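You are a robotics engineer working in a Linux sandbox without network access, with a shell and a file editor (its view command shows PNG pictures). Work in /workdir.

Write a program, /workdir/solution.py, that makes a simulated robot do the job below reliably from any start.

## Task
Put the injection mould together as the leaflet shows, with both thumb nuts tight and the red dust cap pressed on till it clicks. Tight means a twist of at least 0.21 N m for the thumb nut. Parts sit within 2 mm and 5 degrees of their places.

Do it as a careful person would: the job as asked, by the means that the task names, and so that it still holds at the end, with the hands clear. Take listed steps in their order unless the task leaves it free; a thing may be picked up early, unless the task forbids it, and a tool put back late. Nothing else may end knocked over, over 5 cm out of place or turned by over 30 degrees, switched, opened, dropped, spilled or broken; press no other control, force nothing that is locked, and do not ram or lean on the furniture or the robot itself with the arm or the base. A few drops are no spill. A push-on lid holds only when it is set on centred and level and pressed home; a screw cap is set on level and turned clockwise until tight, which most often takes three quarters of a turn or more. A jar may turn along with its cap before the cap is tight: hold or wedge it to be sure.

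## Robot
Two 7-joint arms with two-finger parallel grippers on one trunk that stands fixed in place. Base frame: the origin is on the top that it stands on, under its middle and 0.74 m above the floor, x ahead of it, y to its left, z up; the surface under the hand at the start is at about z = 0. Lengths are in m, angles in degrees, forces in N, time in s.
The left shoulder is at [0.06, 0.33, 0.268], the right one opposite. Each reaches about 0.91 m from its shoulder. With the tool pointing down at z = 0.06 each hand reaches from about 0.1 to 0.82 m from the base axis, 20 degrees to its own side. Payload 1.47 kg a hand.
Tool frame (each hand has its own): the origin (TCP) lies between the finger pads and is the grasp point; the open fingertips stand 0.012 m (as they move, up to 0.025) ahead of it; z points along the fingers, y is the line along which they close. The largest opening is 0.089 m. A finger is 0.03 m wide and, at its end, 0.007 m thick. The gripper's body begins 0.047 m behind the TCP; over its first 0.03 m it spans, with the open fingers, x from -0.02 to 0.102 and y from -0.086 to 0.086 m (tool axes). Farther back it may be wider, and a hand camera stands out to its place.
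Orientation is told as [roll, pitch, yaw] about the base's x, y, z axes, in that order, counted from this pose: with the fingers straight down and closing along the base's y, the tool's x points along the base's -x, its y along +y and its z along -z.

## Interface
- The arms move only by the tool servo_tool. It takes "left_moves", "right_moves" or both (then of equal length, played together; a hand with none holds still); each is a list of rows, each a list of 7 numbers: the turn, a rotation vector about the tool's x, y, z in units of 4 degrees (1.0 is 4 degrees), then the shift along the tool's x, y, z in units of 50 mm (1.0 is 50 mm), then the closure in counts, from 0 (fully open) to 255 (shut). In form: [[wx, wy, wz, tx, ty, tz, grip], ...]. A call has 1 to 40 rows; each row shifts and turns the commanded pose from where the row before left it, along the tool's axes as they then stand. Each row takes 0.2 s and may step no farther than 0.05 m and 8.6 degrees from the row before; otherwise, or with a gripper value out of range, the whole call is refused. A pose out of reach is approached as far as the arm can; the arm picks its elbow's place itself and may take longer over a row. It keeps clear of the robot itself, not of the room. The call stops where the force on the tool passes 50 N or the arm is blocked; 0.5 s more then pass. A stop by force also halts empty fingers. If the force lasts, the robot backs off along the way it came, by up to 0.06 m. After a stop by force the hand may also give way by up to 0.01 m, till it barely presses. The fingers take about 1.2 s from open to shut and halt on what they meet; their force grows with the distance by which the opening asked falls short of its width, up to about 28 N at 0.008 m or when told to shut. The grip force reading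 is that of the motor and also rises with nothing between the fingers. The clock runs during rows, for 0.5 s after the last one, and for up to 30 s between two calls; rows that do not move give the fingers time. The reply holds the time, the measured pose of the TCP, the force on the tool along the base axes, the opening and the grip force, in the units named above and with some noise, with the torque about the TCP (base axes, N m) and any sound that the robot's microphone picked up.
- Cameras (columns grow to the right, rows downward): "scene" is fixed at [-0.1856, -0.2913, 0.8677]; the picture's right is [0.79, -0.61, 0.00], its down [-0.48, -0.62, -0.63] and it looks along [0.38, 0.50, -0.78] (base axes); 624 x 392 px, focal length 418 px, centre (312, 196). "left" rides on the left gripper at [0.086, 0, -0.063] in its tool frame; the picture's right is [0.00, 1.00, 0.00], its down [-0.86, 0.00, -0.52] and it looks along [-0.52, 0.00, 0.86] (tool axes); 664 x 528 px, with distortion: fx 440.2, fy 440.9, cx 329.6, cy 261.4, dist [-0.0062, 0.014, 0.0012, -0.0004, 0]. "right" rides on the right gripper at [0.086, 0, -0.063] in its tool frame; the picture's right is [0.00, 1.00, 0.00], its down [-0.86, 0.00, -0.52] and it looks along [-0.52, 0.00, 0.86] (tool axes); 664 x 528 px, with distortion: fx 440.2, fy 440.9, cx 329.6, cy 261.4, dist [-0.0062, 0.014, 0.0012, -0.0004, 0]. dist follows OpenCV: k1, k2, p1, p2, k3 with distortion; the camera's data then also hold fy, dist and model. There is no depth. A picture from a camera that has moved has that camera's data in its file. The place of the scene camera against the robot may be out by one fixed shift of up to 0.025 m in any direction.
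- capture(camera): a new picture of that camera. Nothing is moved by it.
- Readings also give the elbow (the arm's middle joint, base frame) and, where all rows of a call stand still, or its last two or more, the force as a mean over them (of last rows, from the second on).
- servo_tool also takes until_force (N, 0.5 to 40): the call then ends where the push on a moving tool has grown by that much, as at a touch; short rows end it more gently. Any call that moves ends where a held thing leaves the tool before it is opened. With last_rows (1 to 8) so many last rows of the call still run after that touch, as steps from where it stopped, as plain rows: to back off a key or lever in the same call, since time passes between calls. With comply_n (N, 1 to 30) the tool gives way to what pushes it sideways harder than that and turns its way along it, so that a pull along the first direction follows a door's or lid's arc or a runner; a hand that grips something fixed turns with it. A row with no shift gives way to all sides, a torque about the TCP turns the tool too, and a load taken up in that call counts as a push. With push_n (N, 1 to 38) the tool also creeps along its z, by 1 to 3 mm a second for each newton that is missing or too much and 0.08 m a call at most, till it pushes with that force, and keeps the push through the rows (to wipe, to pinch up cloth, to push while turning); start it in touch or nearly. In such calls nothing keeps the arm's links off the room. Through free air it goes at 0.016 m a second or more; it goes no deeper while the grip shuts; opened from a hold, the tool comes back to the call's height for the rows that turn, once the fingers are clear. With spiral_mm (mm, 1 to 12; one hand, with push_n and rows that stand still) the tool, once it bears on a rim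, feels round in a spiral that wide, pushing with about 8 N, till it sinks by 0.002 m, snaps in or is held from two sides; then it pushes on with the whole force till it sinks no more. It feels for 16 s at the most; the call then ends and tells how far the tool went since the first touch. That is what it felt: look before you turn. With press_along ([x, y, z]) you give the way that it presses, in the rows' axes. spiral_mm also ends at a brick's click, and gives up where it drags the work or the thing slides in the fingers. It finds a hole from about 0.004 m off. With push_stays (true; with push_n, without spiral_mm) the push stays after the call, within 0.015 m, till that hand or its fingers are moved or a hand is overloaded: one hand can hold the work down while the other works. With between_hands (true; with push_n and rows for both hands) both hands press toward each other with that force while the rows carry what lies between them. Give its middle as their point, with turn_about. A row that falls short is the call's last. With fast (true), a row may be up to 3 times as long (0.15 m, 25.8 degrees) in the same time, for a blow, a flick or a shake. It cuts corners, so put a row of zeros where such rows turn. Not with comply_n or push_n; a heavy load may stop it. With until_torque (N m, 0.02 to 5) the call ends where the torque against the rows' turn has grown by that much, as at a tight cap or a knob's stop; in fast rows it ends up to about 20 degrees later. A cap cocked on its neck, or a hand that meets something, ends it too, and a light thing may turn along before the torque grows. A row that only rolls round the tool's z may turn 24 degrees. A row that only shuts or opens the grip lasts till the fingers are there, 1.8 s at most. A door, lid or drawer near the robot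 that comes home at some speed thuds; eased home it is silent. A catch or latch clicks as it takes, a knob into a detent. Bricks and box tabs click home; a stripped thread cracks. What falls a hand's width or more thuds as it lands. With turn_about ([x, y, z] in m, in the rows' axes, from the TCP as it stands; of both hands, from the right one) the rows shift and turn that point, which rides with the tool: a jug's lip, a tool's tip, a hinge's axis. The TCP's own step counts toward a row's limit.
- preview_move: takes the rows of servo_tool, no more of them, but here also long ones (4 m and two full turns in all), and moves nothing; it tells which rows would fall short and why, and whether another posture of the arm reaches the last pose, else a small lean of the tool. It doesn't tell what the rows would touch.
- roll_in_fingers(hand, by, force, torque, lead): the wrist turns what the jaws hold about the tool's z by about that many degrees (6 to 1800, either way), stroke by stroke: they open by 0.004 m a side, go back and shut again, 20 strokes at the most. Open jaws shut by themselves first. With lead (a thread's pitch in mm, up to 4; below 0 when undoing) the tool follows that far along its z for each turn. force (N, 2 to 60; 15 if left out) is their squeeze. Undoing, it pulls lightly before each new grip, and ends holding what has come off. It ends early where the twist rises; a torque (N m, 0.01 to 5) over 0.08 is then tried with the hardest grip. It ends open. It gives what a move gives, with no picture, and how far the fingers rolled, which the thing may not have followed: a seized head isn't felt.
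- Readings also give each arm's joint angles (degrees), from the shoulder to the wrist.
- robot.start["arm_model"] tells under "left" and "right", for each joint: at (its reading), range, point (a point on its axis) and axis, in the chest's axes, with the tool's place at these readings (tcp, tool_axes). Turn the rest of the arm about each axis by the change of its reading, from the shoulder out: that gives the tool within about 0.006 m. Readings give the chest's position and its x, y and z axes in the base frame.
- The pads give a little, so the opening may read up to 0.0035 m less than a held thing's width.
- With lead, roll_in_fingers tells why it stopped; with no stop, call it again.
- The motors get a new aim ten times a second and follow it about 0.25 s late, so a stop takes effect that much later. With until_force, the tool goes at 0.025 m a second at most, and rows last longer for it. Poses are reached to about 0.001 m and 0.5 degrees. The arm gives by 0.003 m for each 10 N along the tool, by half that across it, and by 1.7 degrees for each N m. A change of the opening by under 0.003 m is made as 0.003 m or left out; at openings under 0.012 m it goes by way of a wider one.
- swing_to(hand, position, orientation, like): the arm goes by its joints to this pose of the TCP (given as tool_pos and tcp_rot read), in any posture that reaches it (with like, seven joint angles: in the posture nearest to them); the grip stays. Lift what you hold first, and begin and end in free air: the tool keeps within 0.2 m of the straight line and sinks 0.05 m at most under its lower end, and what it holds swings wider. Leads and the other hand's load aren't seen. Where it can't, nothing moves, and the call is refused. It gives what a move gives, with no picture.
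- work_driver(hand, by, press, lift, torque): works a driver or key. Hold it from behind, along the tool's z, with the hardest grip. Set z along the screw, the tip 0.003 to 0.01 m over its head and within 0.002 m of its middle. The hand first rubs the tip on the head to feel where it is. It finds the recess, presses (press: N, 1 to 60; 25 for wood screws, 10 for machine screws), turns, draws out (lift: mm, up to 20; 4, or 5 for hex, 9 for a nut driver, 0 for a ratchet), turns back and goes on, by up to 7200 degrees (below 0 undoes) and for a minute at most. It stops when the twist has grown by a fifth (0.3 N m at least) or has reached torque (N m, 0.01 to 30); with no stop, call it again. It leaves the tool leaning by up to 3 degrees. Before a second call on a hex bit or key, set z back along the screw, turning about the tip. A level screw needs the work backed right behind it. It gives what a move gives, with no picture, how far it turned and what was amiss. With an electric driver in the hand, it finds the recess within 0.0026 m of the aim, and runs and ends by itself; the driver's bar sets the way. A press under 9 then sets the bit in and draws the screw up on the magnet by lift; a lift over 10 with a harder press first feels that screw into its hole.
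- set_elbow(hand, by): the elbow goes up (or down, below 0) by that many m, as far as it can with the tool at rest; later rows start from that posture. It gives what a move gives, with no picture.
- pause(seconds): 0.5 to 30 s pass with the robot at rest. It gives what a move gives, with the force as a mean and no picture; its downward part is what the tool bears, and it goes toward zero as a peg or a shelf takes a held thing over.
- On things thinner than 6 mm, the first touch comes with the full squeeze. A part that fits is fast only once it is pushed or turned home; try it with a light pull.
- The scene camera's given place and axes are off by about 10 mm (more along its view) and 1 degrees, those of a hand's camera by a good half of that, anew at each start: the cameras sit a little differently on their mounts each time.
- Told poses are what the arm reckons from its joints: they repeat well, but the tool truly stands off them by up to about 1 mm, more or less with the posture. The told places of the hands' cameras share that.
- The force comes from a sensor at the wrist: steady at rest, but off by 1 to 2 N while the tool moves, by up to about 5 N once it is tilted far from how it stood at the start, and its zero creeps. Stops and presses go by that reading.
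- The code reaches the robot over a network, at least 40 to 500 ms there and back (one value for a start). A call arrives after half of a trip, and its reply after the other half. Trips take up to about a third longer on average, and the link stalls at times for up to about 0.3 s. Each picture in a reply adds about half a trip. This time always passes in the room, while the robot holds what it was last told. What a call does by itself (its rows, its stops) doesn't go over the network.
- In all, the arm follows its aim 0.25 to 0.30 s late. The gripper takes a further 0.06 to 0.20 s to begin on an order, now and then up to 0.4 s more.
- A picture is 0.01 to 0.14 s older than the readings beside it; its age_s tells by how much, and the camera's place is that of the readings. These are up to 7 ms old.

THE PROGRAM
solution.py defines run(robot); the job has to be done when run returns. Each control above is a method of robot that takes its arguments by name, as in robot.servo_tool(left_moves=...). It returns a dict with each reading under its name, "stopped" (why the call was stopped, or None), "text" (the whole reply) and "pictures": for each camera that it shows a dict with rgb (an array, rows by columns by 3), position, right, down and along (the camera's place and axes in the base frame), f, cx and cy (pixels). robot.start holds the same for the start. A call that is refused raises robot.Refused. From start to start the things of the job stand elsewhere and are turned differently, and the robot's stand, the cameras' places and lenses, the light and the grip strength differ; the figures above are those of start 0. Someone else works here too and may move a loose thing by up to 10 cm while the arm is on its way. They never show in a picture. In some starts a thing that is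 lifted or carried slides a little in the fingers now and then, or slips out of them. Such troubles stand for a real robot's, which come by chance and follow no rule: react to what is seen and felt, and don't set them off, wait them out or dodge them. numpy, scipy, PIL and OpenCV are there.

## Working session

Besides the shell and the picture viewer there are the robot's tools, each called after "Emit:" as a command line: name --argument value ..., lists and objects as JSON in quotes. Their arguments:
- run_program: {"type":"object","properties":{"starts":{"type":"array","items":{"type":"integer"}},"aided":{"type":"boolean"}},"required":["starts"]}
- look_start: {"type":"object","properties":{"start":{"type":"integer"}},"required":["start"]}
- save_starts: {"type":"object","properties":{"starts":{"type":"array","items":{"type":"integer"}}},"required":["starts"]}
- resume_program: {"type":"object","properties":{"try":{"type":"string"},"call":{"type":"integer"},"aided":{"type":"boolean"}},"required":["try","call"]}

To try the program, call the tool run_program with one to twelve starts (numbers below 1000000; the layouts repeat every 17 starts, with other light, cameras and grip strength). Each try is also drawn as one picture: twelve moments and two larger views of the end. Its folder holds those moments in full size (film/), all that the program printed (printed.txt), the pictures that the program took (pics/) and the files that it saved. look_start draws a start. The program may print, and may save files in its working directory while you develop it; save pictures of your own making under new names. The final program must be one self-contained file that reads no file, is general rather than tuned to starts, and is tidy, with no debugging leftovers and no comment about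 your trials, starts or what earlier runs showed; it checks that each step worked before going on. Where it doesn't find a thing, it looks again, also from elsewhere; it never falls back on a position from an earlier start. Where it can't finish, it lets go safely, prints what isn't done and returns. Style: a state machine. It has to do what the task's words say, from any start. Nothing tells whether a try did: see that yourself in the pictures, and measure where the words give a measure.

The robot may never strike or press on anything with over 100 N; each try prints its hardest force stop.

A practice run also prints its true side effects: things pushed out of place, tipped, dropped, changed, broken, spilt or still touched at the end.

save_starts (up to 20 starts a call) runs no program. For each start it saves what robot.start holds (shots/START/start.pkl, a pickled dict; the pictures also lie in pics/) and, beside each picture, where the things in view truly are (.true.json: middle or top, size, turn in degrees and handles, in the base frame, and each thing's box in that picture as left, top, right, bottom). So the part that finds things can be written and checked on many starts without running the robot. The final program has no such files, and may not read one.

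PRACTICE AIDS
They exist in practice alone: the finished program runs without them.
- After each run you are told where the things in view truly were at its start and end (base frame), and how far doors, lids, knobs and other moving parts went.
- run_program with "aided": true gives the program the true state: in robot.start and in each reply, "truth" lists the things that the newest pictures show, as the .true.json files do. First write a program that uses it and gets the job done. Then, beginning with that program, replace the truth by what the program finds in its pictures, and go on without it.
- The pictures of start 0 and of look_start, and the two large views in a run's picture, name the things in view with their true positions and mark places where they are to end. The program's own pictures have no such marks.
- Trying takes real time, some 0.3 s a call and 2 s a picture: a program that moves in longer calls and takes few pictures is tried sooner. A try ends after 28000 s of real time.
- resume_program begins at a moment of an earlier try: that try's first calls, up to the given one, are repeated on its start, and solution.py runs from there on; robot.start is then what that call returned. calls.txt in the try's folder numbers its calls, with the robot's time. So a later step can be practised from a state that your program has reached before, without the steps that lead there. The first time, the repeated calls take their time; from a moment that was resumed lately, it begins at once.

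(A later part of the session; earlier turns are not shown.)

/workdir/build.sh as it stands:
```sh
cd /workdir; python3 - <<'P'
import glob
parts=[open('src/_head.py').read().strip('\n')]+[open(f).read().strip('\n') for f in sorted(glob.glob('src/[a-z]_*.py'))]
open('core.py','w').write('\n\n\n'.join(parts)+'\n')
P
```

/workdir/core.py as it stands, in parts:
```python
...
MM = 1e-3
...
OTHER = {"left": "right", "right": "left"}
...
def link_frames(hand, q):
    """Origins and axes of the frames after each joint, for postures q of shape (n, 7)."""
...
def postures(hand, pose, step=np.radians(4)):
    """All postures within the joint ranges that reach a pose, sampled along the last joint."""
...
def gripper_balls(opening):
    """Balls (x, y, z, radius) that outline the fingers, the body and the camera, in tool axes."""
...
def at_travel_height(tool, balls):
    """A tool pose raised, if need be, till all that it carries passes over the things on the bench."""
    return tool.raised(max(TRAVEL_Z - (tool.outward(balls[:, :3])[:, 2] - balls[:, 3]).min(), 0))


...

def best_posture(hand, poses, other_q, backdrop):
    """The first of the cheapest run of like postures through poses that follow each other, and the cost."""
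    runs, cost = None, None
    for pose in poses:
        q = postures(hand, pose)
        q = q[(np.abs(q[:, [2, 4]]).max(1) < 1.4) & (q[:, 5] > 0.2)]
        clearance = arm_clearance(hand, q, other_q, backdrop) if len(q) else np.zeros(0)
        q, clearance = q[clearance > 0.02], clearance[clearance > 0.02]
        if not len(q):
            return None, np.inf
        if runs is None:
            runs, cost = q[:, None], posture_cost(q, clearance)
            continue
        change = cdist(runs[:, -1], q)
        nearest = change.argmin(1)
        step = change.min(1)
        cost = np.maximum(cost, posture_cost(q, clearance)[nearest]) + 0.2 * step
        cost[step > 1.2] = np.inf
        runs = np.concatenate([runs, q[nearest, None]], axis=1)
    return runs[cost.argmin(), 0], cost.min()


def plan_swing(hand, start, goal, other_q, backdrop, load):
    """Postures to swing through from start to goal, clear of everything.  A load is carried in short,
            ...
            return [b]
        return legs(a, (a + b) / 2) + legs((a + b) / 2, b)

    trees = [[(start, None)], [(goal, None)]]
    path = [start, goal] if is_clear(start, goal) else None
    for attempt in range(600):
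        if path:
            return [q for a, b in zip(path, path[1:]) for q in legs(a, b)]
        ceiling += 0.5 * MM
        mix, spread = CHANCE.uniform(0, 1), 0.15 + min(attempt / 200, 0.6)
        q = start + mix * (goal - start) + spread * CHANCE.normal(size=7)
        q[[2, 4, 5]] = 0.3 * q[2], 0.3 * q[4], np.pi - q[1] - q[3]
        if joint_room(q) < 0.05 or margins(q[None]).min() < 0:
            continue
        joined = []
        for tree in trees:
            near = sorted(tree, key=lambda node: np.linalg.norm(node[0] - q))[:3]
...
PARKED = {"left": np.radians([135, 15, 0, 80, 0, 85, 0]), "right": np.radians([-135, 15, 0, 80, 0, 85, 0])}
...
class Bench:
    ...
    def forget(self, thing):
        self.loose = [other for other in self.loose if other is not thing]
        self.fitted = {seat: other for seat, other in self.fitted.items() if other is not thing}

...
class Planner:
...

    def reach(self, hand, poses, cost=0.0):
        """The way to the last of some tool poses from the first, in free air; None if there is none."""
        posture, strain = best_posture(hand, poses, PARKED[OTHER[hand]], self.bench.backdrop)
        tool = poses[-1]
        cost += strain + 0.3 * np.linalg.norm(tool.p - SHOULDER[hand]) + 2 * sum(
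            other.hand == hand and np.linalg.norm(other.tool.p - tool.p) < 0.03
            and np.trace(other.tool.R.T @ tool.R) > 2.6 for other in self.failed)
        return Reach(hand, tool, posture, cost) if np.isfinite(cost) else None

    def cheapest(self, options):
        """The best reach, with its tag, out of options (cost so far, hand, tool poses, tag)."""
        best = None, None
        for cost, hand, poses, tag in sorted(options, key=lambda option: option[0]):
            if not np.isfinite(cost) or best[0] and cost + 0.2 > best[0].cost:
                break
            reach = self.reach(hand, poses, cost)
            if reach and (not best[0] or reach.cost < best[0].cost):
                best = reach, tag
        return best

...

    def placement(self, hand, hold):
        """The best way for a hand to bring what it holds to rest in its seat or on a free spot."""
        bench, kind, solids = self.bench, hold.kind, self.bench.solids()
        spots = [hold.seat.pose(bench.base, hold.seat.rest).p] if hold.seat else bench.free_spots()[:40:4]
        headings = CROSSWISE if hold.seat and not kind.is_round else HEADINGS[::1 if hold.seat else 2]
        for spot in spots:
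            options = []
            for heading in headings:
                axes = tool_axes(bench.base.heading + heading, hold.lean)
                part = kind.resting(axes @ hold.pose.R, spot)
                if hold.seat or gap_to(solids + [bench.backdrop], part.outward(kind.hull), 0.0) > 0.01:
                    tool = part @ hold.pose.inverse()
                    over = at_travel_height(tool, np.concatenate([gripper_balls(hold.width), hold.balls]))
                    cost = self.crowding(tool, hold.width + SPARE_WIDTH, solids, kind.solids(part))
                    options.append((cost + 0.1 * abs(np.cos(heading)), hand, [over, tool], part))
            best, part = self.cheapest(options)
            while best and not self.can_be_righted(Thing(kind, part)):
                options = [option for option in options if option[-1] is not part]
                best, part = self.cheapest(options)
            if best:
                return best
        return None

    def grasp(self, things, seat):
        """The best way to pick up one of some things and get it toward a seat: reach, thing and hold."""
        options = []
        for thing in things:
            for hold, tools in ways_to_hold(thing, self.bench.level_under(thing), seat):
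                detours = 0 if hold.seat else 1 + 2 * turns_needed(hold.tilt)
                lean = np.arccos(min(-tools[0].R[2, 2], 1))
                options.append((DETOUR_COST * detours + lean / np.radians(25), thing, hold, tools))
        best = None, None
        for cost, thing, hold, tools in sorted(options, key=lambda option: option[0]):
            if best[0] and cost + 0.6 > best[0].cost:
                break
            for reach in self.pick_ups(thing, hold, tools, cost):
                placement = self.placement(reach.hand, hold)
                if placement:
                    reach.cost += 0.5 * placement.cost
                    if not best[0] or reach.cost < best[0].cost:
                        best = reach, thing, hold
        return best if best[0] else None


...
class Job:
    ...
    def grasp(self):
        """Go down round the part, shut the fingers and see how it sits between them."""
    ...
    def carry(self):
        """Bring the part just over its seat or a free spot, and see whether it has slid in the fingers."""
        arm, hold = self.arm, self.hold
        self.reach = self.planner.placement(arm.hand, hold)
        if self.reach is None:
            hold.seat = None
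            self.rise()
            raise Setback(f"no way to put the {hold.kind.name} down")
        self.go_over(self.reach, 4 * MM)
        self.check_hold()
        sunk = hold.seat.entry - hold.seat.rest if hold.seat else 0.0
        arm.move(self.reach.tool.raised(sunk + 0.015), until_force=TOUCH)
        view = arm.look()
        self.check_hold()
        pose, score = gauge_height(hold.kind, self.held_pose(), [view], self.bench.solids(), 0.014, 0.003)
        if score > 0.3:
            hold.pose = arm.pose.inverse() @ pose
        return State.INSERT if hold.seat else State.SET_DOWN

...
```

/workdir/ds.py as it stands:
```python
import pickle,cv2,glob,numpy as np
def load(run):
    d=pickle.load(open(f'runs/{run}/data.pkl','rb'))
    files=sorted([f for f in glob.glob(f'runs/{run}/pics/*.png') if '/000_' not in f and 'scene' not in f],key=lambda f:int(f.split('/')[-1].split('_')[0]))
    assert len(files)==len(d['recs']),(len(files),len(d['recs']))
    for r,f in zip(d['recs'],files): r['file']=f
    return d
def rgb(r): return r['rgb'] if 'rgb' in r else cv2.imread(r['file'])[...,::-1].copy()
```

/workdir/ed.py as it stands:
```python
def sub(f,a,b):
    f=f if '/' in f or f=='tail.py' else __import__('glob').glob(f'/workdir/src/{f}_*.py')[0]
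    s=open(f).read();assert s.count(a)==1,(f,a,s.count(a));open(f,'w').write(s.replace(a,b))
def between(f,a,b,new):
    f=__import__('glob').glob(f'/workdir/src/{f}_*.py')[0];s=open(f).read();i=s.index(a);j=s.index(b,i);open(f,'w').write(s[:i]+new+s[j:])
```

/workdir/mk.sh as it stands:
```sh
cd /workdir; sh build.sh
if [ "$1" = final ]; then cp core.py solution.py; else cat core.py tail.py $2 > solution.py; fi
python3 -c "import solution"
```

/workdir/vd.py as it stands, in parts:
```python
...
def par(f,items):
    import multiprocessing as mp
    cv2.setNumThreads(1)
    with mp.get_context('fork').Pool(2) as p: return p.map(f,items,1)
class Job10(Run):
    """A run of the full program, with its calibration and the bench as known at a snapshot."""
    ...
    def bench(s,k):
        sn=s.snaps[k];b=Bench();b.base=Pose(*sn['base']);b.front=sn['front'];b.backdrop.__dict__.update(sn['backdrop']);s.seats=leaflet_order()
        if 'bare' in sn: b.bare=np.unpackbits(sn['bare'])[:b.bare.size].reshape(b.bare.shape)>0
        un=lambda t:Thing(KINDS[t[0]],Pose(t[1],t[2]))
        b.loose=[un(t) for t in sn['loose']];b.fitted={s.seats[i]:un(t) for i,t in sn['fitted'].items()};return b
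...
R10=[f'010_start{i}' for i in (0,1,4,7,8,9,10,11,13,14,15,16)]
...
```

```bash
cd /workdir; cp core.py tmp/core_before_start.py; python3 - <<'E'
from ed import *
sub('b','''def best_posture(hand, poses, other_q, backdrop):
    """The first of the cheapest run of like postures through poses that follow each other, and the cost."""''','''def best_posture(hand, poses, other_q, backdrop, start=None):
    """The first of the cheapest run of like postures through poses that follow each other, and the cost,
    which includes the way there from a posture to start from, if one is given."""''')
sub('b','''    return runs[cost.argmin(), 0], cost.min()''','''    if start is not None:
        cost += 0.15 * np.linalg.norm(runs[:, 0] - start, axis=1)
    return runs[cost.argmin(), 0], cost.min()''')
sub('h','''    def reach(self, hand, poses, cost=0.0):''','''    def reach(self, hand, poses, cost=0.0, start=None):''')
sub('h','''PARKED[OTHER[hand]], self.bench.backdrop)''','''PARKED[OTHER[hand]], self.bench.backdrop, start)''')
sub('h','''    def cheapest(self, options):''','''    def cheapest(self, options, start=None):''')
sub('h','''            reach = self.reach(hand, poses, cost)
''','''            reach = self.reach(hand, poses, cost, start)
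''')
sub('h','''    def placement(self, hand, hold):
        """The best way for a hand to bring what it holds to rest in its seat or on a free spot."""''','''    def placement(self, hand, hold, start):
        """The best way for a hand, from a posture, to bring what it holds to its seat or a free spot."""''')
sub('h','''            best, part = self.cheapest(options)
            while''','''            best, part = self.cheapest(options, start)
            while''')
sub('h','''                best, part = self.cheapest(options)
            if best:''','''                best, part = self.cheapest(options, start)
            if best:''')
sub('h','self.placement(reach.hand, hold)','self.placement(reach.hand, hold, reach.posture)')
sub('i','self.planner.placement(arm.hand, hold)','self.planner.placement(arm.hand, hold, arm.q)')
E
sh build.sh; cat > t45.py <<'E'
from vd import *
R14=[f'014_start{i}' for i in (0,2,3,5,6,12,14,15)]
def desc(r):
    R = r.tool.R; return f"{r.hand[0]} hd {np.degrees(np.arctan2(R[0,1],-R[1,1])):.0f} lean {np.degrees(np.arctan2(-R[2,0],-R[2,2])):.0f} c{r.cost:.1f}"
def f(name):
    r=Job10(name);out=[]
    for k,sn in enumerate(r.snaps):
        if sn['state']!='APPROACH': continue
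        b=r.bench(k);seat=r.seats[sn['seat']];P=Planner(b);t0=time.time()
        plan=P.grasp([t for t in b.loose if t.kind is seat.kind],seat);t1=time.time()-t0
        if not plan: out.append((name,k,seat.kind.name,None));continue
        reach,th,hold=plan;b.forget(th);pl=P.placement(reach.hand,hold,reach.posture);h=reach.hand
        t=at_travel_height(reach.tool,np.concatenate([gripper_balls(hold.width),hold.balls]));Q=postures(h,t);q=Q[np.linalg.norm(Q-reach.posture,axis=1).argmin()]
        path=plan_swing(h,q,pl.posture,PARKED[OTHER[h]],b.backdrop,hold.balls)
        if path is None: out.append((name,k,seat.kind.name,None));continue
        Q=np.concatenate([np.linspace(a,c,10) for a,c in zip([q]+path,path)]);p=link_frames(h,Q)[-1][0]
        out.append((name,k,seat.kind.name,len(path),p[:,2].max().round(3),np.linalg.norm(np.diff(p,axis=0),axis=1).sum().round(2),np.linalg.norm(p[0]-p[-1]).round(2),desc(reach),desc(pl),np.degrees(np.abs(q-pl.posture)).round(0),round(t1,1)))
    return out
res=sum(par(f,R14+R10),[])
print(len(res),'none',[x for x in res if x[3] is None]);res=[x for x in res if x[3]]
print('zmax pct',np.percentile([x[4] for x in res],[10,50,75,90,95,99]),'len',np.percentile([x[5] for x in res],[10,50,75,90,95,99]),'legs',np.mean([x[3] for x in res]),'cpu',np.max([x[-1] for x in res]))
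for x in sorted(res,key=lambda x:-x[5])[:14]: print(*x)
E
time python3 t45.py
```

```text
373 none [('014_start2', 162, 'sprue bush', None)]
zmax pct [0.14 0.16 0.17 0.19 0.21 0.25] len [0.13 0.26 0.38 0.57 0.75 1.29] legs 6.706989247311828 cpu 2.5
014_start2 64 core pin 46 0.446 2.16 0.25 r hd 13 lean 26 c5.6 r hd 120 lean -64 c2.2 [ 87.  48.  52.   1.   3.  22. 150.] 0.3
014_start15 159 thumb nut 34 0.268 1.86 0.82 r hd -91 lean -12 c4.2 r hd -90 lean -56 c0.8 [116.   5.  27.  27.   5.  37.  81.] 0.1
014_start3 152 sprue bush 33 0.415 1.61 0.53 r hd 45 lean 32 c5.4 r hd 120 lean -58 c1.1 [25. 80. 71. 39. 43. 30. 65.] 0.1
014_start15 75 guide pillar 26 0.186 1.3 0.18 r hd 12 lean 26 c5.5 r hd -90 lean -64 c2.0 [ 41.  69.  47.  77.  23.  47. 106.] 0.4
014_start14 34 core insert 27 0.248 1.29 0.01 l hd -91 lean 12 c4.3 l hd 90 lean -53 c1.0 [  7.  38.   7.  39.   1.  42. 177.] 0.9
014_start14 169 sprue bush 25 0.224 1.14 0.59 r hd -168 lean 32 c6.0 r hd -90 lean -58 c1.1 [167.  75.  34.  82.  83.  53.  99.] 0.2
014_start3 37 core pin 19 0.227 1.01 0.53 l hd 86 lean 26 c6.1 l hd 60 lean -64 c2.1 [24. 30. 39. 46. 52. 54.  3.] 0.4
014_start6 61 core pin 23 0.203 0.99 0.03 l hd -1 lean 32 c5.1 l hd 90 lean -58 c0.8 [ 41.  12.  12.   9.  39.  18. 132.] 0.4
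014_start0 108 guide pillar 22 0.189 0.95 0.43 l hd 125 lean 32 c5.9 l hd 60 lean -58 c1.2 [112.  62.  32.  76.  85.  58.  65.] 0.2
014_start0 45 core pin 22 0.193 0.94 0.05 r hd -5 lean 32 c5.1 r hd -120 lean -58 c0.8 [ 50.  31.  33.  39.  17.  37. 136.] 0.5
014_start3 53 core pin 20 0.203 0.92 0.24 l hd 43 lean 26 c6.7 l hd -150 lean -64 c2.1 [ 63.  27.  26.  23.  14.  47. 213.] 0.4
014_start0 87 guide pillar 21 0.215 0.88 0.37 r hd -62 lean 32 c5.0 r hd -120 lean -58 c0.6 [28. 12. 53. 14.  4. 64. 49.] 0.9
014_start0 145 thumb nut 19 0.168 0.87 0.03 l hd -171 lean 26 c5.2 l hd 90 lean -56 c1.1 [ 11.  48.   0.  69.  22.  77. 230.] 0.2
014_start3 129 thumb nut 18 0.203 0.86 0.01 l hd -61 lean 26 c4.9 l hd 120 lean -56 c0.9 [  5.  29.   7.  34.   0.  35. 176.] 0.3
real	1m57.014s
user	3m44.663s
sys	0m0.127s
```

```bash
cd /workdir; python3 - <<'E'
from ed import *
sub('b','ceiling += 0.5 * MM','ceiling += 0.25 * MM')
E
sh mk.sh dev
```

```text
(no output)
```

Emit:
run_program --starts '[17,18,19,20,21,22,23,24,25,26,27,28]' --aided true

```text
start 17: the program ran to its end; ended at 1282 s after 626 calls; force stops 0; side effects: none; picture: runs/015_start17/film.png
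truly, at the start (base frame, m): guide pillar middle [0.208, 0.408, 0.021], turned 39.0 degrees; guide pillar middle [0.398, 0.354, 0.021], turned 14.0 degrees; guide pillar middle [0.363, 0.325, 0.021], turned -121.0 degrees; guide pillar middle [0.111, 0.232, 0.021], turned 126.0 degrees; core insert middle [0.471, 0.138, 0.016], turned 174.0 degrees; core insert middle [0.541, 0.395, 0.016], turned 73.0 degrees; cavity plate middle [0.391, 0.099, 0.01], turned -81.0 degrees; sprue bush middle [0.137, 0.021, 0.02], turned -2.0 degrees; locating ring middle [0.45, -0.172, 0.005], turned 39.0 degrees; dust cap middle [0.478, -0.005, 0.006], turned -84.0 degrees; thumb nut middle [0.108, -0.16, 0.009], turned -108.0 degrees; thumb nut middle [0.436, -0.083, 0.009], turned -143.0 degrees; pillar block middle [0.26, 0.405, 0.008], turned -90.0 degrees; mould leaflet middle [0.609, 0.12, 0.133], turned -90.0 degrees; yellow scrap tray middle [0.27, 0.795, 0.013], turned -90.0 degrees; pin block middle [0.26, -0.145, 0.008], turned -90.0 degrees
truly, at the end (base frame, m): guide pillar middle [0.264, 0.176, 0.033], turned -96.0 degrees; guide pillar middle [0.296, 0.176, 0.033], turned -90.0 degrees; guide pillar middle [0.296, 0.064, 0.033], turned 165.0 degrees; guide pillar middle [0.264, 0.064, 0.033], turned -68.0 degrees; core pin middle [0.28, 0.093, 0.034], turned -30.0 degrees; core insert middle [0.28, 0.093, 0.028], turned -22.0 degrees; core pin middle [0.28, 0.148, 0.034], turned -60.0 degrees; cavity plate middle [0.28, 0.119, 0.04], turned -90.0 degrees; locating ring middle [0.28, 0.12, 0.055], turned 133.0 degrees; dust cap middle [0.28, 0.12, 0.067], turned -83.0 degrees; thumb nut middle [0.28, 0.037, 0.059], turned -145.0 degrees; thumb nut middle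 [0.28, 0.203, 0.059], turned -179.0 degrees
The mould is assembled. setbacks 0

start 18: the program ran to its end; ended at 1308 s after 682 calls; force stops 0; side effects: none; picture: runs/015_start18/film.png
truly, at the start (base frame, m): guide pillar middle [0.354, 0.373, 0.021], turned 11.0 degrees; guide pillar middle [0.21, 0.195, 0.021], turned -170.0 degrees; guide pillar middle [0.36, 0.435, 0.021], turned -59.0 degrees; guide pillar middle [0.361, 0.525, 0.021], turned 157.0 degrees; core insert middle [0.415, 0.338, 0.016], turned 125.0 degrees; core pin middle [0.328, -0.045, 0.027], turned -127.0 degrees; core pin middle [0.302, -0.081, 0.027], turned -127.0 degrees; cavity plate middle [0.412, 0.17, 0.01], turned -86.0 degrees; sprue bush middle [0.103, -0.011, 0.02], turned 12.0 degrees; locating ring middle [0.35, -0.2, 0.005], turned -112.0 degrees; dust cap middle [0.449, -0.096, 0.006], turned -159.0 degrees; thumb nut middle [0.165, -0.202, 0.009], turned -143.0 degrees; thumb nut middle [0.162, 0.061, 0.009], turned -89.0 degrees; pillar block middle [0.26, 0.405, 0.008], turned -90.0 degrees; mould leaflet middle [0.597, 0.203, 0.133], turned -87.0 degrees; pin block middle [0.3, -0.084, 0.008], turned -127.0 degrees
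truly, at the end (base frame, m): guide pillar middle [0.296, 0.064, 0.033], turned -62.0 degrees; guide pillar middle [0.264, 0.064, 0.033], turned 35.0 degrees; guide pillar middle [0.296, 0.176, 0.033], turned -165.0 degrees; guide pillar middle [0.264, 0.176, 0.033], turned 82.0 degrees; core insert middle [0.28, 0.147, 0.028], turned 128.0 degrees; core pin middle [0.28, 0.147, 0.034], turned -85.0 degrees; core insert middle [0.28, 0.093, 0.028], turned -157.0 degrees; core pin middle [0.28, 0.093, 0.034], turned -84.0 degrees; cavity plate middle [0.28, 0.12, 0.04], turned -90.0 degrees; sprue bush middle [0.28, 0.121, 0.05], turned 89.0 degrees; locating ring middle [0.28, 0.121, 0.055], turned -97.0 degrees; dust cap middle [0.28, 0.121, 0.067], turned -99.0 degrees; thumb nut middle [0.28, 0.203, 0.059], turned -118.0 degrees; thumb nut middle [0.28, 0.037, 0.059], turned -86.0 degrees
The mould is assembled. setbacks 3

start 19: the program ran to its end; ended at 202 s after 129 calls; force stops 0; side effects: none; picture: runs/015_start19/film.png
truly, at the start (base frame, m): guide pillar middle [0.196, 0.564, 0.021], turned -101.0 degrees; guide pillar middle [0.349, 0.474, 0.021], turned -113.0 degrees; guide pillar middle [0.1, 0.547, 0.021], turned 86.0 degrees; guide pillar middle [0.315, 0.488, 0.021], turned 29.0 degrees; core insert middle [0.202, 0.37, 0.016], turned 166.0 degrees; core pin middle [0.337, -0.038, 0.027], turned -125.0 degrees; core insert middle [0.426, 0.448, 0.016], turned -30.0 degrees; core pin middle [0.312, -0.074, 0.027], turned -125.0 degrees; cavity plate middle [0.42, 0.24, 0.01], turned 65.0 degrees; sprue bush middle [0.181, 0.188, 0.02], turned 153.0 degrees; locating ring middle [0.277, 0.035, 0.005],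 turned -148.0 degrees; thumb nut middle [0.414, -0.195, 0.009], turned -66.0 degrees; thumb nut middle [0.448, -0.026, 0.009], turned -63.0 degrees; pillar block middle [0.26, 0.505, 0.008], turned -90.0 degrees; pin block middle [0.31, -0.077, 0.008], turned -125.0 degrees; mould leaflet middle [0.612, 0.208, 0.133], turned -87.0 degrees
truly, at the end (base frame, m): guide pillar middle [0.196, 0.564, 0.021], turned -101.0 degrees; guide pillar middle [0.349, 0.474, 0.021], turned -113.0 degrees; guide pillar middle [0.1, 0.547, 0.021], turned 86.0 degrees; guide pillar middle [0.315, 0.488, 0.021], turned 29.0 degrees; core insert middle [0.202, 0.37, 0.016], turned 166.0 degrees; core pin middle [0.337, -0.038, 0.027], turned -125.0 degrees; core insert middle [0.426, 0.448, 0.016], turned -30.0 degrees; cavity plate middle [0.42, 0.24, 0.01], turned 65.0 degrees; sprue bush middle [0.181, 0.188, 0.02], turned 153.0 degrees; locating ring middle [0.277, 0.035, 0.005], turned -148.0 degrees; thumb nut middle [0.414, -0.195, 0.009], turned -66.0 degrees; thumb nut middle [0.448, -0.026, 0.009], turned -63.0 degrees
Not done: core insert, core insert, core pin, core pin, guide pillar, guide pillar, guide pillar, guide pillar, cavity plate, thumb nut, thumb nut, sprue bush, locating ring, dust cap. setbacks 15

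start 20: the program ran to its end; ended at 1221 s after 665 calls; force stops 0; side effects: none; picture: runs/015_start20/film.png
truly, at the start (base frame, m): guide pillar middle [0.201, 0.322, 0.021], turned -137.0 degrees; guide pillar middle [0.458, 0.184, 0.021], turned 35.0 degrees; guide pillar middle [0.408, 0.089, 0.021], turned -91.0 degrees; guide pillar middle [0.44, 0.141, 0.021], turned 103.0 degrees; core insert middle [0.123, 0.239, 0.016], turned 20.0 degrees; core pin middle [0.264, -0.319, 0.027], turned -82.0 degrees; core insert middle [0.406, 0.205, 0.016], turned -96.0 degrees; core pin middle [0.271, -0.363, 0.027], turned -82.0 degrees; cavity plate middle [0.368, -0.092, 0.01], turned -86.0 degrees; sprue bush middle [0.338, -0.401, 0.02], turned 70.0 degrees; locating ring middle [0.173, -0.367, 0.005], turned -124.0 degrees; dust cap middle [0.455, -0.18, 0.006], turned 27.0 degrees; thumb nut middle [0.46, 0.069, 0.009], turned -129.0 degrees; thumb nut middle [0.375, -0.293, 0.009], turned -141.0 degrees; mould leaflet middle [0.609, -0.034, 0.133], turned -89.0 degrees; pillar block middle [0.26, 0.205, 0.008], turned -90.0 degrees
truly, at the end (base frame, m): guide pillar middle [0.264, -0.136, 0.033], turned -39.0 degrees; guide pillar middle [0.296, -0.136, 0.033], turned 5.0 degrees; guide pillar middle [0.296, -0.024, 0.033], turned -138.0 degrees; guide pillar middle [0.264, -0.024, 0.033], turned 73.0 degrees; core pin middle [0.28, -0.053, 0.034], turned -44.0 degrees; core pin middle [0.28, -0.107, 0.034], turned -35.0 degrees; cavity plate middle [0.28, -0.08, 0.04], turned -90.0 degrees; locating ring middle [0.28, -0.08, 0.055], turned -49.0 degrees; dust cap middle [0.281, -0.08, 0.068], turned 27.0 degrees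; thumb nut middle [0.28, 0.003, 0.059], turned -135.0 degrees; thumb nut middle [0.28, -0.163, 0.059], turned -129.0 degrees
The mould is assembled. setbacks 1

start 21: the program ran to its end; ended at 1302 s after 672 calls; force stops 0; side effects: none; picture: runs/015_start21/film.png
truly, at the start (base frame, m): guide pillar middle [0.325, 0.275, 0.021], turned 4.0 degrees; guide pillar middle [0.176, 0.543, 0.021], turned -138.0 degrees; core insert middle [0.403, 0.282, 0.016], turned 8.0 degrees; core insert middle [0.444, 0.472, 0.016], turned 169.0 degrees; cavity plate middle [0.395, 0.037, 0.01], turned 67.0 degrees; sprue bush middle [0.091, -0.149, 0.02], turned -29.0 degrees; locating ring middle [0.419, -0.185, 0.005], turned -167.0 degrees; dust cap middle [0.174, 0.008, 0.006], turned -114.0 degrees; thumb nut middle [0.191, 0.136, 0.009], turned 45.0 degrees; thumb nut middle [0.347, -0.135, 0.009], turned -55.0 degrees; mould leaflet middle [0.589, 0.179, 0.133], turned -94.0 degrees; pillar block middle [0.26, 0.405, 0.008], turned -90.0 degrees; pin block middle [0.281, -0.184, 0.008], turned -85.0 degrees; yellow scrap tray middle [0.27, 0.795, 0.013], turned -90.0 degrees
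truly, at the end (base frame, m): guide pillar middle [0.296, 0.176, 0.033], turned -101.0 degrees; guide pillar middle [0.264, 0.064, 0.033], turned 8.0 degrees; guide pillar middle [0.296, 0.064, 0.033], turned -107.0 degrees; guide pillar middle [0.264, 0.176, 0.033], turned 60.0 degrees; core pin middle [0.28, 0.147, 0.034], turned 14.0 degrees; core insert middle [0.28, 0.092, 0.028], turned 136.0 degrees; core pin middle [0.28, 0.092, 0.034], turned 16.0 degrees; cavity plate middle [0.28, 0.12, 0.04], turned 90.0 degrees; locating ring middle [0.28, 0.12, 0.055], turned -166.0 degrees; dust cap middle [0.28, 0.12, 0.067], turned -110.0 degrees; thumb nut middle [0.28, 0.037, 0.059], turned -22.0 degrees; thumb nut middle [0.28, 0.203, 0.059], turned -65.0 degrees
The mould is assembled. setbacks 1

start 22: the program ran to its end; ended at 1392 s after 619 calls; force stops 0; side effects: none; picture: runs/015_start22/film.png
truly, at the start (base frame, m): guide pillar middle [0.392, 0.272, 0.021], turned 135.0 degrees; guide pillar middle [0.276, 0.451, 0.021], turned 160.0 degrees; guide pillar middle [0.142, 0.046, 0.021], turned 144.0 degrees; core insert middle [0.183, 0.093, 0.016], turned 3.0 degrees; core insert middle [0.118, 0.136, 0.016], turned -10.0 degrees; cavity plate middle [0.389, -0.062, 0.01], turned 86.0 degrees; sprue bush middle [0.266, -0.187, 0.02], turned 16.0 degrees; locating ring middle [0.432, 0.173, 0.005], turned -33.0 degrees; dust cap middle [0.275, -0.252, 0.006], turned -50.0 degrees; thumb nut middle [0.455, -0.365, 0.009], turned -21.0 degrees; thumb nut middle [0.4, -0.243, 0.009], turned -45.0 degrees; mould leaflet middle [0.594, -0.105, 0.133], turned -94.0 degrees; pillar block middle [0.26, 0.305, 0.008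], turned -90.0 degrees
truly, at the end (base frame, m): guide pillar middle [0.264, -0.036, 0.033], turned -112.0 degrees; guide pillar middle [0.296, -0.036, 0.033], turned 60.0 degrees; guide pillar middle [0.264, 0.076, 0.033], turned 24.0 degrees; guide pillar middle [0.296, 0.076, 0.033], turned -140.0 degrees; core pin middle [0.28, 0.047, 0.034], turned -43.0 degrees; core insert middle [0.28, -0.007, 0.028], turned -36.0 degrees; core pin middle [0.28, -0.007, 0.034], turned -43.0 degrees; cavity plate middle [0.28, 0.02, 0.04], turned 90.0 degrees; locating ring middle [0.28, 0.02, 0.055], turned -33.0 degrees; dust cap middle [0.28, 0.02, 0.067], turned -14.0 degrees; thumb nut middle [0.28, 0.103, 0.059], turned 45.0 degrees; thumb nut middle [0.28, -0.063, 0.059], turned -43.0 degrees
The mould is assembled. setbacks 1

start 23: the program ran to its end; ended at 1462 s after 689 calls; force stops 0; side effects: none; picture: runs/015_start23/film.png
truly, at the start (base frame, m): guide pillar middle [0.17, 0.264, 0.021], turned 170.0 degrees; guide pillar middle [0.185, 0.012, 0.021], turned 135.0 degrees; guide pillar middle [0.149, 0.004, 0.021], turned 39.0 degrees; guide pillar middle [0.484, 0.177, 0.021], turned 124.0 degrees; core insert middle [0.338, 0.171, 0.016], turned 129.0 degrees; core pin middle [0.33, -0.32, 0.027], turned -111.0 degrees; core insert middle [0.5, 0.118, 0.016], turned -178.0 degrees; core pin middle [0.314, -0.361, 0.027], turned -111.0 degrees; cavity plate middle [0.368, -0.073, 0.01], turned -90.0 degrees; sprue bush middle [0.344, -0.244, 0.02], turned 58.0 degrees; locating ring middle [0.459, -0.409, 0.005], turned 112.0 degrees; dust cap middle [0.439, -0.137, 0.006], turned -52.0 degrees; thumb nut middle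 [0.231, -0.21, 0.009], turned -70.0 degrees; thumb nut middle [0.358, -0.505, 0.009], turned -103.0 degrees; pillar block middle [0.26, 0.205, 0.008], turned -90.0 degrees; mould leaflet middle [0.6, -0.147, 0.133], turned -90.0 degrees
truly, at the end (base frame, m): guide pillar middle [0.264, -0.136, 0.033], turned -84.0 degrees; guide pillar middle [0.296, -0.136, 0.033], turned -35.0 degrees; guide pillar middle [0.296, -0.024, 0.033], turned 94.0 degrees; core pin middle [0.28, -0.053, 0.034], turned -19.0 degrees; core insert middle [0.28, -0.107, 0.028], turned 152.0 degrees; core pin middle [0.28, -0.107, 0.034], turned -49.0 degrees; cavity plate middle [0.28, -0.079, 0.04], turned -90.0 degrees; sprue bush middle [0.28, -0.08, 0.05], turned 133.0 degrees; locating ring middle [0.28, -0.08, 0.055], turned 172.0 degrees; dust cap middle [0.28, -0.08, 0.067], turned -35.0 degrees; thumb nut middle [0.28, 0.003, 0.059], turned -33.0 degrees; thumb nut middle [0.28, -0.163, 0.059], turned -86.0 degrees
The mould is assembled. setbacks 3

start 24: the program ran to its end; ended at 1446 s after 777 calls; force stops 0; side effects: none; picture: runs/015_start24/film.png
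truly, at the start (base frame, m): guide pillar middle [0.406, 0.316, 0.021], turned 126.0 degrees; guide pillar middle [0.406, 0.376, 0.021], turned -170.0 degrees; guide pillar middle [0.327, -0.01, 0.021], turned 131.0 degrees; core insert middle [0.429, 0.208, 0.016], turned -101.0 degrees; core pin middle [0.346, -0.123, 0.027], turned -119.0 degrees; core insert middle [0.324, 0.137, 0.016], turned -171.0 degrees; core pin middle [0.325, -0.162, 0.027], turned -119.0 degrees; cavity plate middle [0.413, 0.051, 0.01], turned -82.0 degrees; sprue bush middle [0.108, -0.011, 0.02], turned 95.0 degrees; locating ring middle [0.331, -0.289, 0.005], turned -118.0 degrees; dust cap middle [0.434, -0.353, 0.006], turned -123.0 degrees; thumb nut middle [0.369, -0.448, 0.009], turned -92.0 degrees; thumb nut middle [0.233, -0.124, 0.009], turned -143.0 degrees; mould leaflet middle [0.598, 0.098, 0.133], turned -90.0 degrees; pin block middle [0.323, -0.165, 0.008], turned -119.0 degrees; pillar block middle [0.26, 0.305, 0.008], turned -90.0 degrees
truly, at the end (base frame, m): guide pillar middle [0.264, -0.036, 0.033], turned -74.0 degrees; guide pillar middle [0.264, 0.076, 0.033], turned -155.0 degrees; guide pillar middle [0.296, 0.076, 0.033], turned 82.0 degrees; core insert middle [0.28, -0.007, 0.028], turned -94.0 degrees; core pin middle [0.28, 0.047, 0.034], turned -74.0 degrees; core insert middle [0.28, 0.047, 0.028], turned -156.0 degrees; core pin middle [0.28, -0.007, 0.034], turned -74.0 degrees; cavity plate middle [0.28, 0.019, 0.04], turned -90.0 degrees; sprue bush middle [0.28, 0.02, 0.05], turned -170.0 degrees; locating ring middle [0.28, 0.02, 0.055], turned -135.0 degrees; dust cap middle [0.28, 0.02, 0.067], turned -98.0 degrees; thumb nut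 middle [0.28, 0.103, 0.059], turned -65.0 degrees; thumb nut middle [0.28, -0.063, 0.059], turned -136.0 degrees
The mould is assembled. setbacks 6

start 25: the program ran to its end; ended at 2293 s after 1157 calls; force stops 0; side effects: none; picture: runs/015_start25/film.png
truly, at the start (base frame, m): guide pillar middle [0.406, 0.307, 0.021], turned 11.0 degrees; guide pillar middle [0.214, 0.179, 0.021], turned 102.0 degrees; guide pillar middle [0.236, 0.46, 0.021], turned 20.0 degrees; guide pillar middle [0.187, 0.409, 0.021], turned 37.0 degrees; core insert middle [0.172, 0.089, 0.016], turned -109.0 degrees; core pin middle [0.258, -0.211, 0.027], turned -89.0 degrees; core insert middle [0.35, 0.379, 0.016], turned 69.0 degrees; core pin middle [0.259, -0.255, 0.027], turned -89.0 degrees; cavity plate middle [0.343, -0.213, 0.01], turned 89.0 degrees; sprue bush middle [0.459, -0.369, 0.02], turned 116.0 degrees; locating ring middle [0.19, 0.024, 0.005], turned 26.0 degrees; dust cap middle [0.151, -0.263, 0.006], turned 37.0 degrees; thumb nut middle [0.377, -0.069, 0.009], turned -161.0 degrees; thumb nut middle [0.387, -0.37, 0.009], turned -157.0 degrees; mould leaflet middle [0.554, 0.054, 0.133], turned -86.0 degrees; pillar block middle [0.26, 0.305, 0.008], turned -90.0 degrees
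truly, at the end (base frame, m): guide pillar middle [0.264, 0.076, 0.033], turned 62.0 degrees; guide pillar middle [0.264, -0.036, 0.033], turned 93.0 degrees; guide pillar middle [0.296, 0.076, 0.033], turned -63.0 degrees; guide pillar middle [0.296, -0.036, 0.033], turned -67.0 degrees; core pin middle [0.28, 0.047, 0.034], turned -14.0 degrees; core insert middle [0.28, -0.006, 0.028], turned -21.0 degrees; core pin middle [0.28, -0.006, 0.034], turned -89.0 degrees; cavity plate middle [0.28, 0.02, 0.04], turned 90.0 degrees; locating ring middle [0.281, 0.02, 0.055], turned 38.0 degrees; dust cap middle [0.281, 0.02, 0.067], turned -72.0 degrees; thumb nut middle [0.28, 0.103, 0.059], turned -153.0 degrees; thumb nut middle [0.28, -0.063, 0.059], turned -153.0 degrees
The mould is assembled. setbacks 20

start 26: the program ran to its end; ended at 1305 s after 643 calls; force stops 0; side effects: none; picture: runs/015_start26/film.png
truly, at the start (base frame, m): guide pillar middle [0.197, -0.014, 0.021], turned 27.0 degrees; guide pillar middle [0.32, 0.04, 0.021], turned 142.0 degrees; guide pillar middle [0.46, 0.077, 0.021], turned -130.0 degrees; guide pillar middle [0.437, -0.146, 0.021], turned -83.0 degrees; core insert middle [0.429, 0.213, 0.016], turned 22.0 degrees; core pin middle [0.211, -0.351, 0.027], turned -115.0 degrees; core insert middle [0.373, 0.027, 0.016], turned -53.0 degrees; core pin middle [0.193, -0.391, 0.027], turned -115.0 degrees; cavity plate middle [0.158, -0.151, 0.01], turned 109.0 degrees; sprue bush middle [0.372, -0.237, 0.02], turned 31.0 degrees; locating ring middle [0.554, -0.367, 0.005], turned 69.0 degrees; dust cap middle [0.322, -0.36, 0.006], turned 60.0 degrees; thumb nut middle [0.397, -0.431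, 0.009], turned 49.0 degrees; thumb nut middle [0.388, -0.496, 0.009], turned -65.0 degrees; pin block middle [0.191, -0.395, 0.008], turned -115.0 degrees; mould leaflet middle [0.611, -0.034, 0.133], turned -90.0 degrees
truly, at the end (base frame, m): guide pillar middle [0.264, -0.074, 0.033], turned -47.0 degrees; guide pillar middle [0.264, -0.186, 0.033], turned -140.0 degrees; guide pillar middle [0.296, -0.074, 0.033], turned -174.0 degrees; guide pillar middle [0.296, -0.186, 0.033], turned -82.0 degrees; core insert middle [0.28, -0.157, 0.028], turned -68.0 degrees; core pin middle [0.28, -0.103, 0.034], turned -69.0 degrees; core insert middle [0.28, -0.103, 0.028], turned -54.0 degrees; core pin middle [0.28, -0.157, 0.034], turned -8.0 degrees; cavity plate middle [0.28, -0.13, 0.04], turned 90.0 degrees; sprue bush middle [0.28, -0.13, 0.05], turned 32.0 degrees; locating ring middle [0.281, -0.13, 0.055], turned 143.0 degrees; dust cap middle [0.28, -0.13, 0.067], turned 90.0 degrees; thumb nut middle [0.28, -0.047, 0.059], turned 116.0 degrees; thumb nut middle [0.28, -0.213, 0.059], turned -45.0 degrees
The mould is assembled. setbacks 2

start 27: the program ran to its end; ended at 1150 s after 620 calls; force stops 0; side effects: none; picture: runs/015_start27/film.png
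truly, at the start (base frame, m): guide pillar middle [0.345, 0.233, 0.021], turned 90.0 degrees; guide pillar middle [0.417, 0.25, 0.021], turned 60.0 degrees; guide pillar middle [0.205, 0.348, 0.021], turned -36.0 degrees; guide pillar middle [0.156, 0.256, 0.021], turned 10.0 degrees; core insert middle [0.223, 0.158, 0.016], turned 46.0 degrees; core pin middle [0.358, -0.15, 0.027], turned -88.0 degrees; core insert middle [0.342, 0.284, 0.016], turned 170.0 degrees; core pin middle [0.36, -0.194, 0.027], turned -88.0 degrees; cavity plate middle [0.398, 0.004, 0.01], turned 100.0 degrees; sprue bush middle [0.197, -0.077, 0.02], turned 100.0 degrees; locating ring middle [0.175, 0.048, 0.005], turned 77.0 degrees; dust cap middle [0.268, -0.142, 0.006], turned 18.0 degrees; thumb nut middle [0.269, -0.267, 0.009], turned 85.0 degrees; thumb nut middle [0.125, -0.18, 0.009], turned 165.0 degrees; pillar block middle [0.26, 0.305, 0.008], turned -90.0 degrees; mould leaflet middle [0.59, 0.024, 0.133], turned -88.0 degrees
truly, at the end (base frame, m): guide pillar middle [0.296, -0.036, 0.033], turned 15.0 degrees; guide pillar middle [0.296, 0.076, 0.033], turned -30.0 degrees; guide pillar middle [0.264, 0.076, 0.033], turned -141.0 degrees; guide pillar middle [0.264, -0.036, 0.033], turned 145.0 degrees; core insert middle [0.28, -0.008, 0.028], turned 16.0 degrees; core pin middle [0.28, 0.047, 0.034], turned -27.0 degrees; core pin middle [0.28, -0.008, 0.034], turned -27.0 degrees; cavity plate middle [0.28, 0.02, 0.04], turned 90.0 degrees; locating ring middle [0.28, 0.019, 0.055], turned 121.0 degrees; dust cap middle [0.28, 0.02, 0.067], turned 64.0 degrees; thumb nut middle [0.28, 0.103, 0.059], turned 125.0 degrees; thumb nut middle [0.28, -0.063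, 0.059], turned 179.0 degrees
The mould is assembled. setbacks 1

start 28: the program ran to its end; ended at 1425 s after 740 calls; force stops 0; side effects: none; picture: runs/015_start28/film.png
truly, at the start (base frame, m): guide pillar middle [0.415, 0.309, 0.021], turned 168.0 degrees; guide pillar middle [0.454, 0.3, 0.021], turned -64.0 degrees; guide pillar middle [0.287, 0.154, 0.021], turned 46.0 degrees; guide pillar middle [0.372, 0.137, 0.021], turned 160.0 degrees; core insert middle [0.155, 0.05, 0.016], turned -144.0 degrees; core insert middle [0.295, 0.257, 0.016], turned 61.0 degrees; cavity plate middle [0.349, -0.093, 0.01], turned 66.0 degrees; sprue bush middle [0.363, -0.348, 0.02], turned 88.0 degrees; locating ring middle [0.423, -0.276, 0.005], turned 110.0 degrees; dust cap middle [0.337, -0.242, 0.006], turned -132.0 degrees; thumb nut middle [0.038, -0.208, 0.009], turned 147.0 degrees; thumb nut middle [0.358, -0.307, 0.009], turned 0.0 degrees; mould leaflet middle [0.566, -0.05, 0.133], turned -92.0 degrees; pin block middle [0.187, -0.185, 0.008], turned -96.0 degrees; pillar block middle [0.21, 0.355, 0.008], turned -90.0 degrees
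truly, at the end (base frame, m): guide pillar middle [0.246, 0.014, 0.033], turned 93.0 degrees; guide pillar middle [0.214, 0.014, 0.033], turned -44.0 degrees; core pin middle [0.23, 0.043, 0.034], turned -58.0 degrees; core insert middle [0.23, 0.043, 0.028], turned 109.0 degrees; cavity plate middle [0.23, 0.07, 0.04], turned 90.0 degrees; sprue bush middle [0.23, 0.07, 0.05], turned 60.0 degrees; locating ring middle [0.23, 0.07, 0.055], turned 66.0 degrees; dust cap middle [0.23, 0.07, 0.067], turned -117.0 degrees; thumb nut middle [0.23, -0.013, 0.059], turned 154.0 degrees; thumb nut middle [0.23, 0.153, 0.059], turned 9.0 degrees
The mould is assembled. setbacks 3
```

```bash
cd /workdir; cat > dig.sh <<'E'
# digest of the setbacks in a batch
for d in runs/$1_start*; do echo "#### $d"; awk '/^==/{last=$0;shown=0} /^[a-z_]+: |REFUSED|0 N \(the r|^No |Trace/{if(!shown){print substr(last,1,100);shown=1}; print "  " substr($0,1,120)} /^   new/&&shown{print substr($0,1,130)} /SHIFT/{print substr($0,1,100);shown=1}' $d/log.txt | uniq -c | cut -c6- ; done
E
head -30 runs/015_start19/log.txt | cut -c1-200; sh dig.sh 015 | grep -v "^ *1 $" | awk '/start19/{skip=1;print;next} /####/{skip=0} !skip'
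```

```text
0 0s pic0 SURVEY
53 80s pic12 CALIBRATE
calibrate: the right camera's pictures of the base do not agree
62 98s pic13 RECOVER
63 100s pic13 CALIBRATE
calibrate: the right camera's pictures of the base do not agree
66 102s pic14 RECOVER
67 104s pic14 CALIBRATE
calibrate: the right camera's pictures of the base do not agree
70 106s pic15 RECOVER
71 108s pic15 CALIBRATE
calibrate: the right camera's pictures of the base do not agree
74 110s pic16 RECOVER
75 113s pic16 CALIBRATE
calibrate: the right camera's pictures of the base do not agree
78 115s pic17 RECOVER
79 118s pic17 CALIBRATE
calibrate: the right camera's pictures of the base do not agree
82 120s pic18 RECOVER
83 123s pic18 CALIBRATE
calibrate: the right camera's pictures of the base do not agree
86 125s pic19 RECOVER
87 129s pic19 CALIBRATE
calibrate: the right camera's pictures of the base do not agree
90 131s pic20 RECOVER
91 134s pic20 CALIBRATE
calibrate: the right camera's pictures of the base do not agree
94 136s pic21 RECOVER
95 140s pic21 CALIBRATE
calibrate: the right camera's pictures of the base do not agree
#### runs/015_start17
#### runs/015_start18
 1 == guide pillar [210.3 194.4  21. ] tilt 0 right hd -135 lean -0 c 0.79  cpu 0
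 1   carry: stopped (right hand): the held thing left the tool; the commanded pose is now the measured one
 1   recover: the guide pillar is not in the fingers
 1    new guide pillar[199.1 224.9   6. ]/90 gone [] missing [] cpu 9
 1 == guide pillar [199.1 224.9   6. ] tilt 90 left hd -96 lean 32 c 5.38 SHIFT cpu 0
 1    new guide pillar[420.9  -0.   21. ]/0 gone [] missing [] cpu 7
#### runs/015_start19
#### runs/015_start20
 1 == core insert [122.9 238.7  16. ] tilt 0 right hd -60 lean 20 c 2.34  cpu 1
 1   grasp: the core insert is not in the fingers
 1    new core insert[137.8 178.7  16. ]/0 gone [] missing [] cpu 3
#### runs/015_start21
 1 == dust cap [174.3   7.7   6.2] tilt 0 left hd 30 lean -0 c 0.40  cpu 0
 1   grasp: the dust cap is not in the fingers
 1    new dust cap[177.2  57.4   6.2]/0 gone [] missing [] cpu 2
#### runs/015_start22
 1 == dust cap [ 275.5 -251.8    6.2] tilt 0 left hd 30 lean -0 c 0.49  cpu 0
 1   grasp: the dust cap is not in the fingers
 1    new dust cap[ 216.2 -213.     6.2]/0 gone [] missing [] cpu 3
#### runs/015_start23
 1 == thumb nut [ 358.7 -504.6    9. ] tilt 0 right hd 120 lean -0 c 0.47  cpu 0
 1   carry: stopped in row 5 (right hand): the held thing left the tool; the commanded pose is now the measured one
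 1   recover: the thumb nut is not in the fingers
 1    new thumb nut[ 356.4 -503.3   12. ]/52 gone [] missing [] cpu 8
 1 == thumb nut [ 356.4 -503.3   12. ] tilt 52 right hd -160 lean -0 c 3.64 SHIFT cpu 0
 1    new thumb nut[394.3  77.2   9. ]/0 gone [] missing [] cpu 10
#### runs/015_start24
 1 == guide pillar [406.1 316.   21. ] tilt 0 left hd 0 lean -0 c 0.66  cpu 0
 1   carry: stopped in row 5 (left hand): the held thing left the tool; the commanded pose is now the measured one
 1   recover: the guide pillar is not in the fingers
 1    new guide pillar[405.3 315.9  21. ]/0 gone [] missing [] cpu 7
 1 == guide pillar [405.3 315.9  21. ] tilt 0 left hd 0 lean -0 c 0.80  cpu 0
 1   carry: stopped (left hand): the held thing left the tool; the commanded pose is now the measured one
 1   recover: the guide pillar is not in the fingers
 1    new guide pillar[489.1 200.9   6. ]/90 gone [] missing [] cpu 10
 1 == guide pillar [326.2  -9.9  21. ] tilt 0 right hd 0 lean -12 c 1.95  cpu 1
 1   verify: the guide pillar is not in its seat
 1    new  gone [] missing [] cpu 1
 1 == guide pillar [489.1 200.9   6. ] tilt 90 left hd 120 lean 32 c 6.68 SHIFT cpu 0
 1    new guide pillar[ 444.5 -199.4   21. ]/0 gone [] missing [] cpu 9
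#### runs/015_start25
 1 == core insert [350.1 378.5  16. ] tilt 0 left hd 75 lean -0 c 0.77  cpu 0
 1   carry: stopped (left hand): the held thing left the tool; the commanded pose is now the measured one
 1   recover: the core insert is not in the fingers
 1    new core insert[365.1 284.   17.4]/114 gone [] missing [] cpu 6
 1 == core insert [365.1 284.   17.4] tilt 114 left hd 51 lean 32 c 5.32 SHIFT cpu 0
 1    new core insert[395.6  20.8  16. ]/0 gone [] missing [] cpu 7
 1 == core insert [395.6  20.8  16. ] tilt 0 left hd 60 lean -0 c 0.71  cpu 0
 1   grasp: the core insert is not in the fingers
 1    new core insert[359.9 111.6  16. ]/0 gone [] missing [] cpu 9
 1 == guide pillar [406.  306.8  21. ] tilt 0 left hd 0 lean -0 c 0.67  cpu 1
 1   carry: stopped in row 5 (left hand): the held thing left the tool; the commanded pose is now the measured one
 1   recover: the guide pillar is not in the fingers
 1    new guide pillar[408.2 277.1   6. ]/90 gone [] missing [] cpu 6
 1 == guide pillar [214.5 178.9  21. ] tilt 0 right hd -135 lean -0 c 0.78  cpu 1
 1   carry: stopped (right hand): the held thing left the tool; the commanded pose is now the measured one
 1   recover: the guide pillar is not in the fingers
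 1    new guide pillar[219.  194.4   6. ]/90 gone [] missing [] cpu 9
 1 == guide pillar [408.2 277.1   6. ] tilt 90 right hd -86 lean 32 c 5.16 SHIFT cpu 1
 1    new guide pillar[394.7  25.   21. ]/0 gone [] missing [] cpu 9
 1 == guide pillar [219.  194.4   6. ] tilt 90 right hd 106 lean -0 c 9.43 SHIFT cpu 1
 1    new guide pillar[400.7  25.4   6. ]/90 gone [] missing [] cpu 10
 1 == guide pillar [400.7  25.4   6. ] tilt 90 left hd -96 lean 26 c 5.59 SHIFT cpu 0
 1    new guide pillar[394.9  25.   21. ]/0 gone [] missing [] cpu 9
 1 == thumb nut [ 386.8 -369.7    9. ] tilt 0 right hd 0 lean -0 c 0.43  cpu 0
 1   carry: stopped in row 5 (right hand): the held thing left the tool; the commanded pose is now the measured one
 1   recover: the thumb nut is not in the fingers
 1    new thumb nut[ 381.4 -418.2    9. ]/180 gone [] missing [] cpu 5
 1 == thumb nut [ 381.4 -418.2    9. ] tilt 180 right hd -15 lean 32 c 11.45 SHIFT cpu 1
 1   carry: stopped (right hand): the held thing left the tool; the commanded pose is now the measured one
 1   recover: the thumb nut is not in the fingers
 1    new thumb nut[404.  -41.2   9. ]/180 gone [] missing [] cpu 5
 1 == thumb nut [404.  -41.2   9. ] tilt 180 left hd -75 lean 32 c 11.56 SHIFT cpu 1
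 1   carry: stopped in row 3 (left hand): the held thing left the tool; the commanded pose is now the measured one
 1   recover: the thumb nut is not in the fingers
 1    new thumb nut[403.  -31.7   9. ]/180 gone [] missing [] cpu 6
 1 == thumb nut [403.  -31.7   9. ] tilt 180 right hd 75 lean 32 c 11.73 SHIFT cpu 1
 1   carry: stopped in row 4 (right hand): the held thing left the tool; the commanded pose is now the measured one
 1   recover: the thumb nut is not in the fingers
 1    new thumb nut[435.2 -60.8  12. ]/52 gone [] missing [] cpu 6
 1 == thumb nut [435.2 -60.8  12. ] tilt 52 left hd -163 lean -12 c 5.02 SHIFT cpu 0
 1    new thumb nut[ 369.6 -151.4    9. ]/0 gone [] missing [] cpu 7
#### runs/015_start26
 1 == core insert [428.4 213.4  16. ] tilt 0 left hd 105 lean -0 c 0.73  cpu 0
 1   grasp: the core insert is not in the fingers
 1    new core insert[409.4 306.5  16. ]/0 gone [] missing [] cpu 6
 1 == locating ring [ 554.7 -367.1    5. ] tilt 0 right hd -165 lean -0 c 0.67  cpu 0
 1   verify: the locating ring is not in its seat
 1    new  gone [] missing [] cpu 1
#### runs/015_start27
 1 == thumb nut [ 125. -180.    9.] tilt 0 left hd 15 lean -0 c 0.40  cpu 0
 1   grasp: the thumb nut is not in the fingers
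 1    new thumb nut[  85.  -145.8    9. ]/0 gone [] missing [] cpu 4
#### runs/015_start28
 1 == thumb nut [  38.8 -208.1    9. ] tilt 0 left hd 135 lean -0 c 1.74  cpu 2
 1      REFUSED 487 swing_to it found no way there; nothing moved
 1   approach: it found no way there; nothing moved
 1 == sprue bush [ 362.5 -347.2   20. ] tilt 0 right hd 0 lean -0 c 0.62  cpu 0
 1   grasp: the sprue bush is not in the fingers
 1    new sprue bush[ 361.7 -437.4   10.9]/90 gone [] missing [] cpu 4
 1 == sprue bush [ 361.7 -437.4   10.9] tilt 90 left hd 89 lean 32 c 5.10 SHIFT cpu 0
 1    new sprue bush[345.7 -74.9  20. ]/0 gone [] missing [] cpu 7
```

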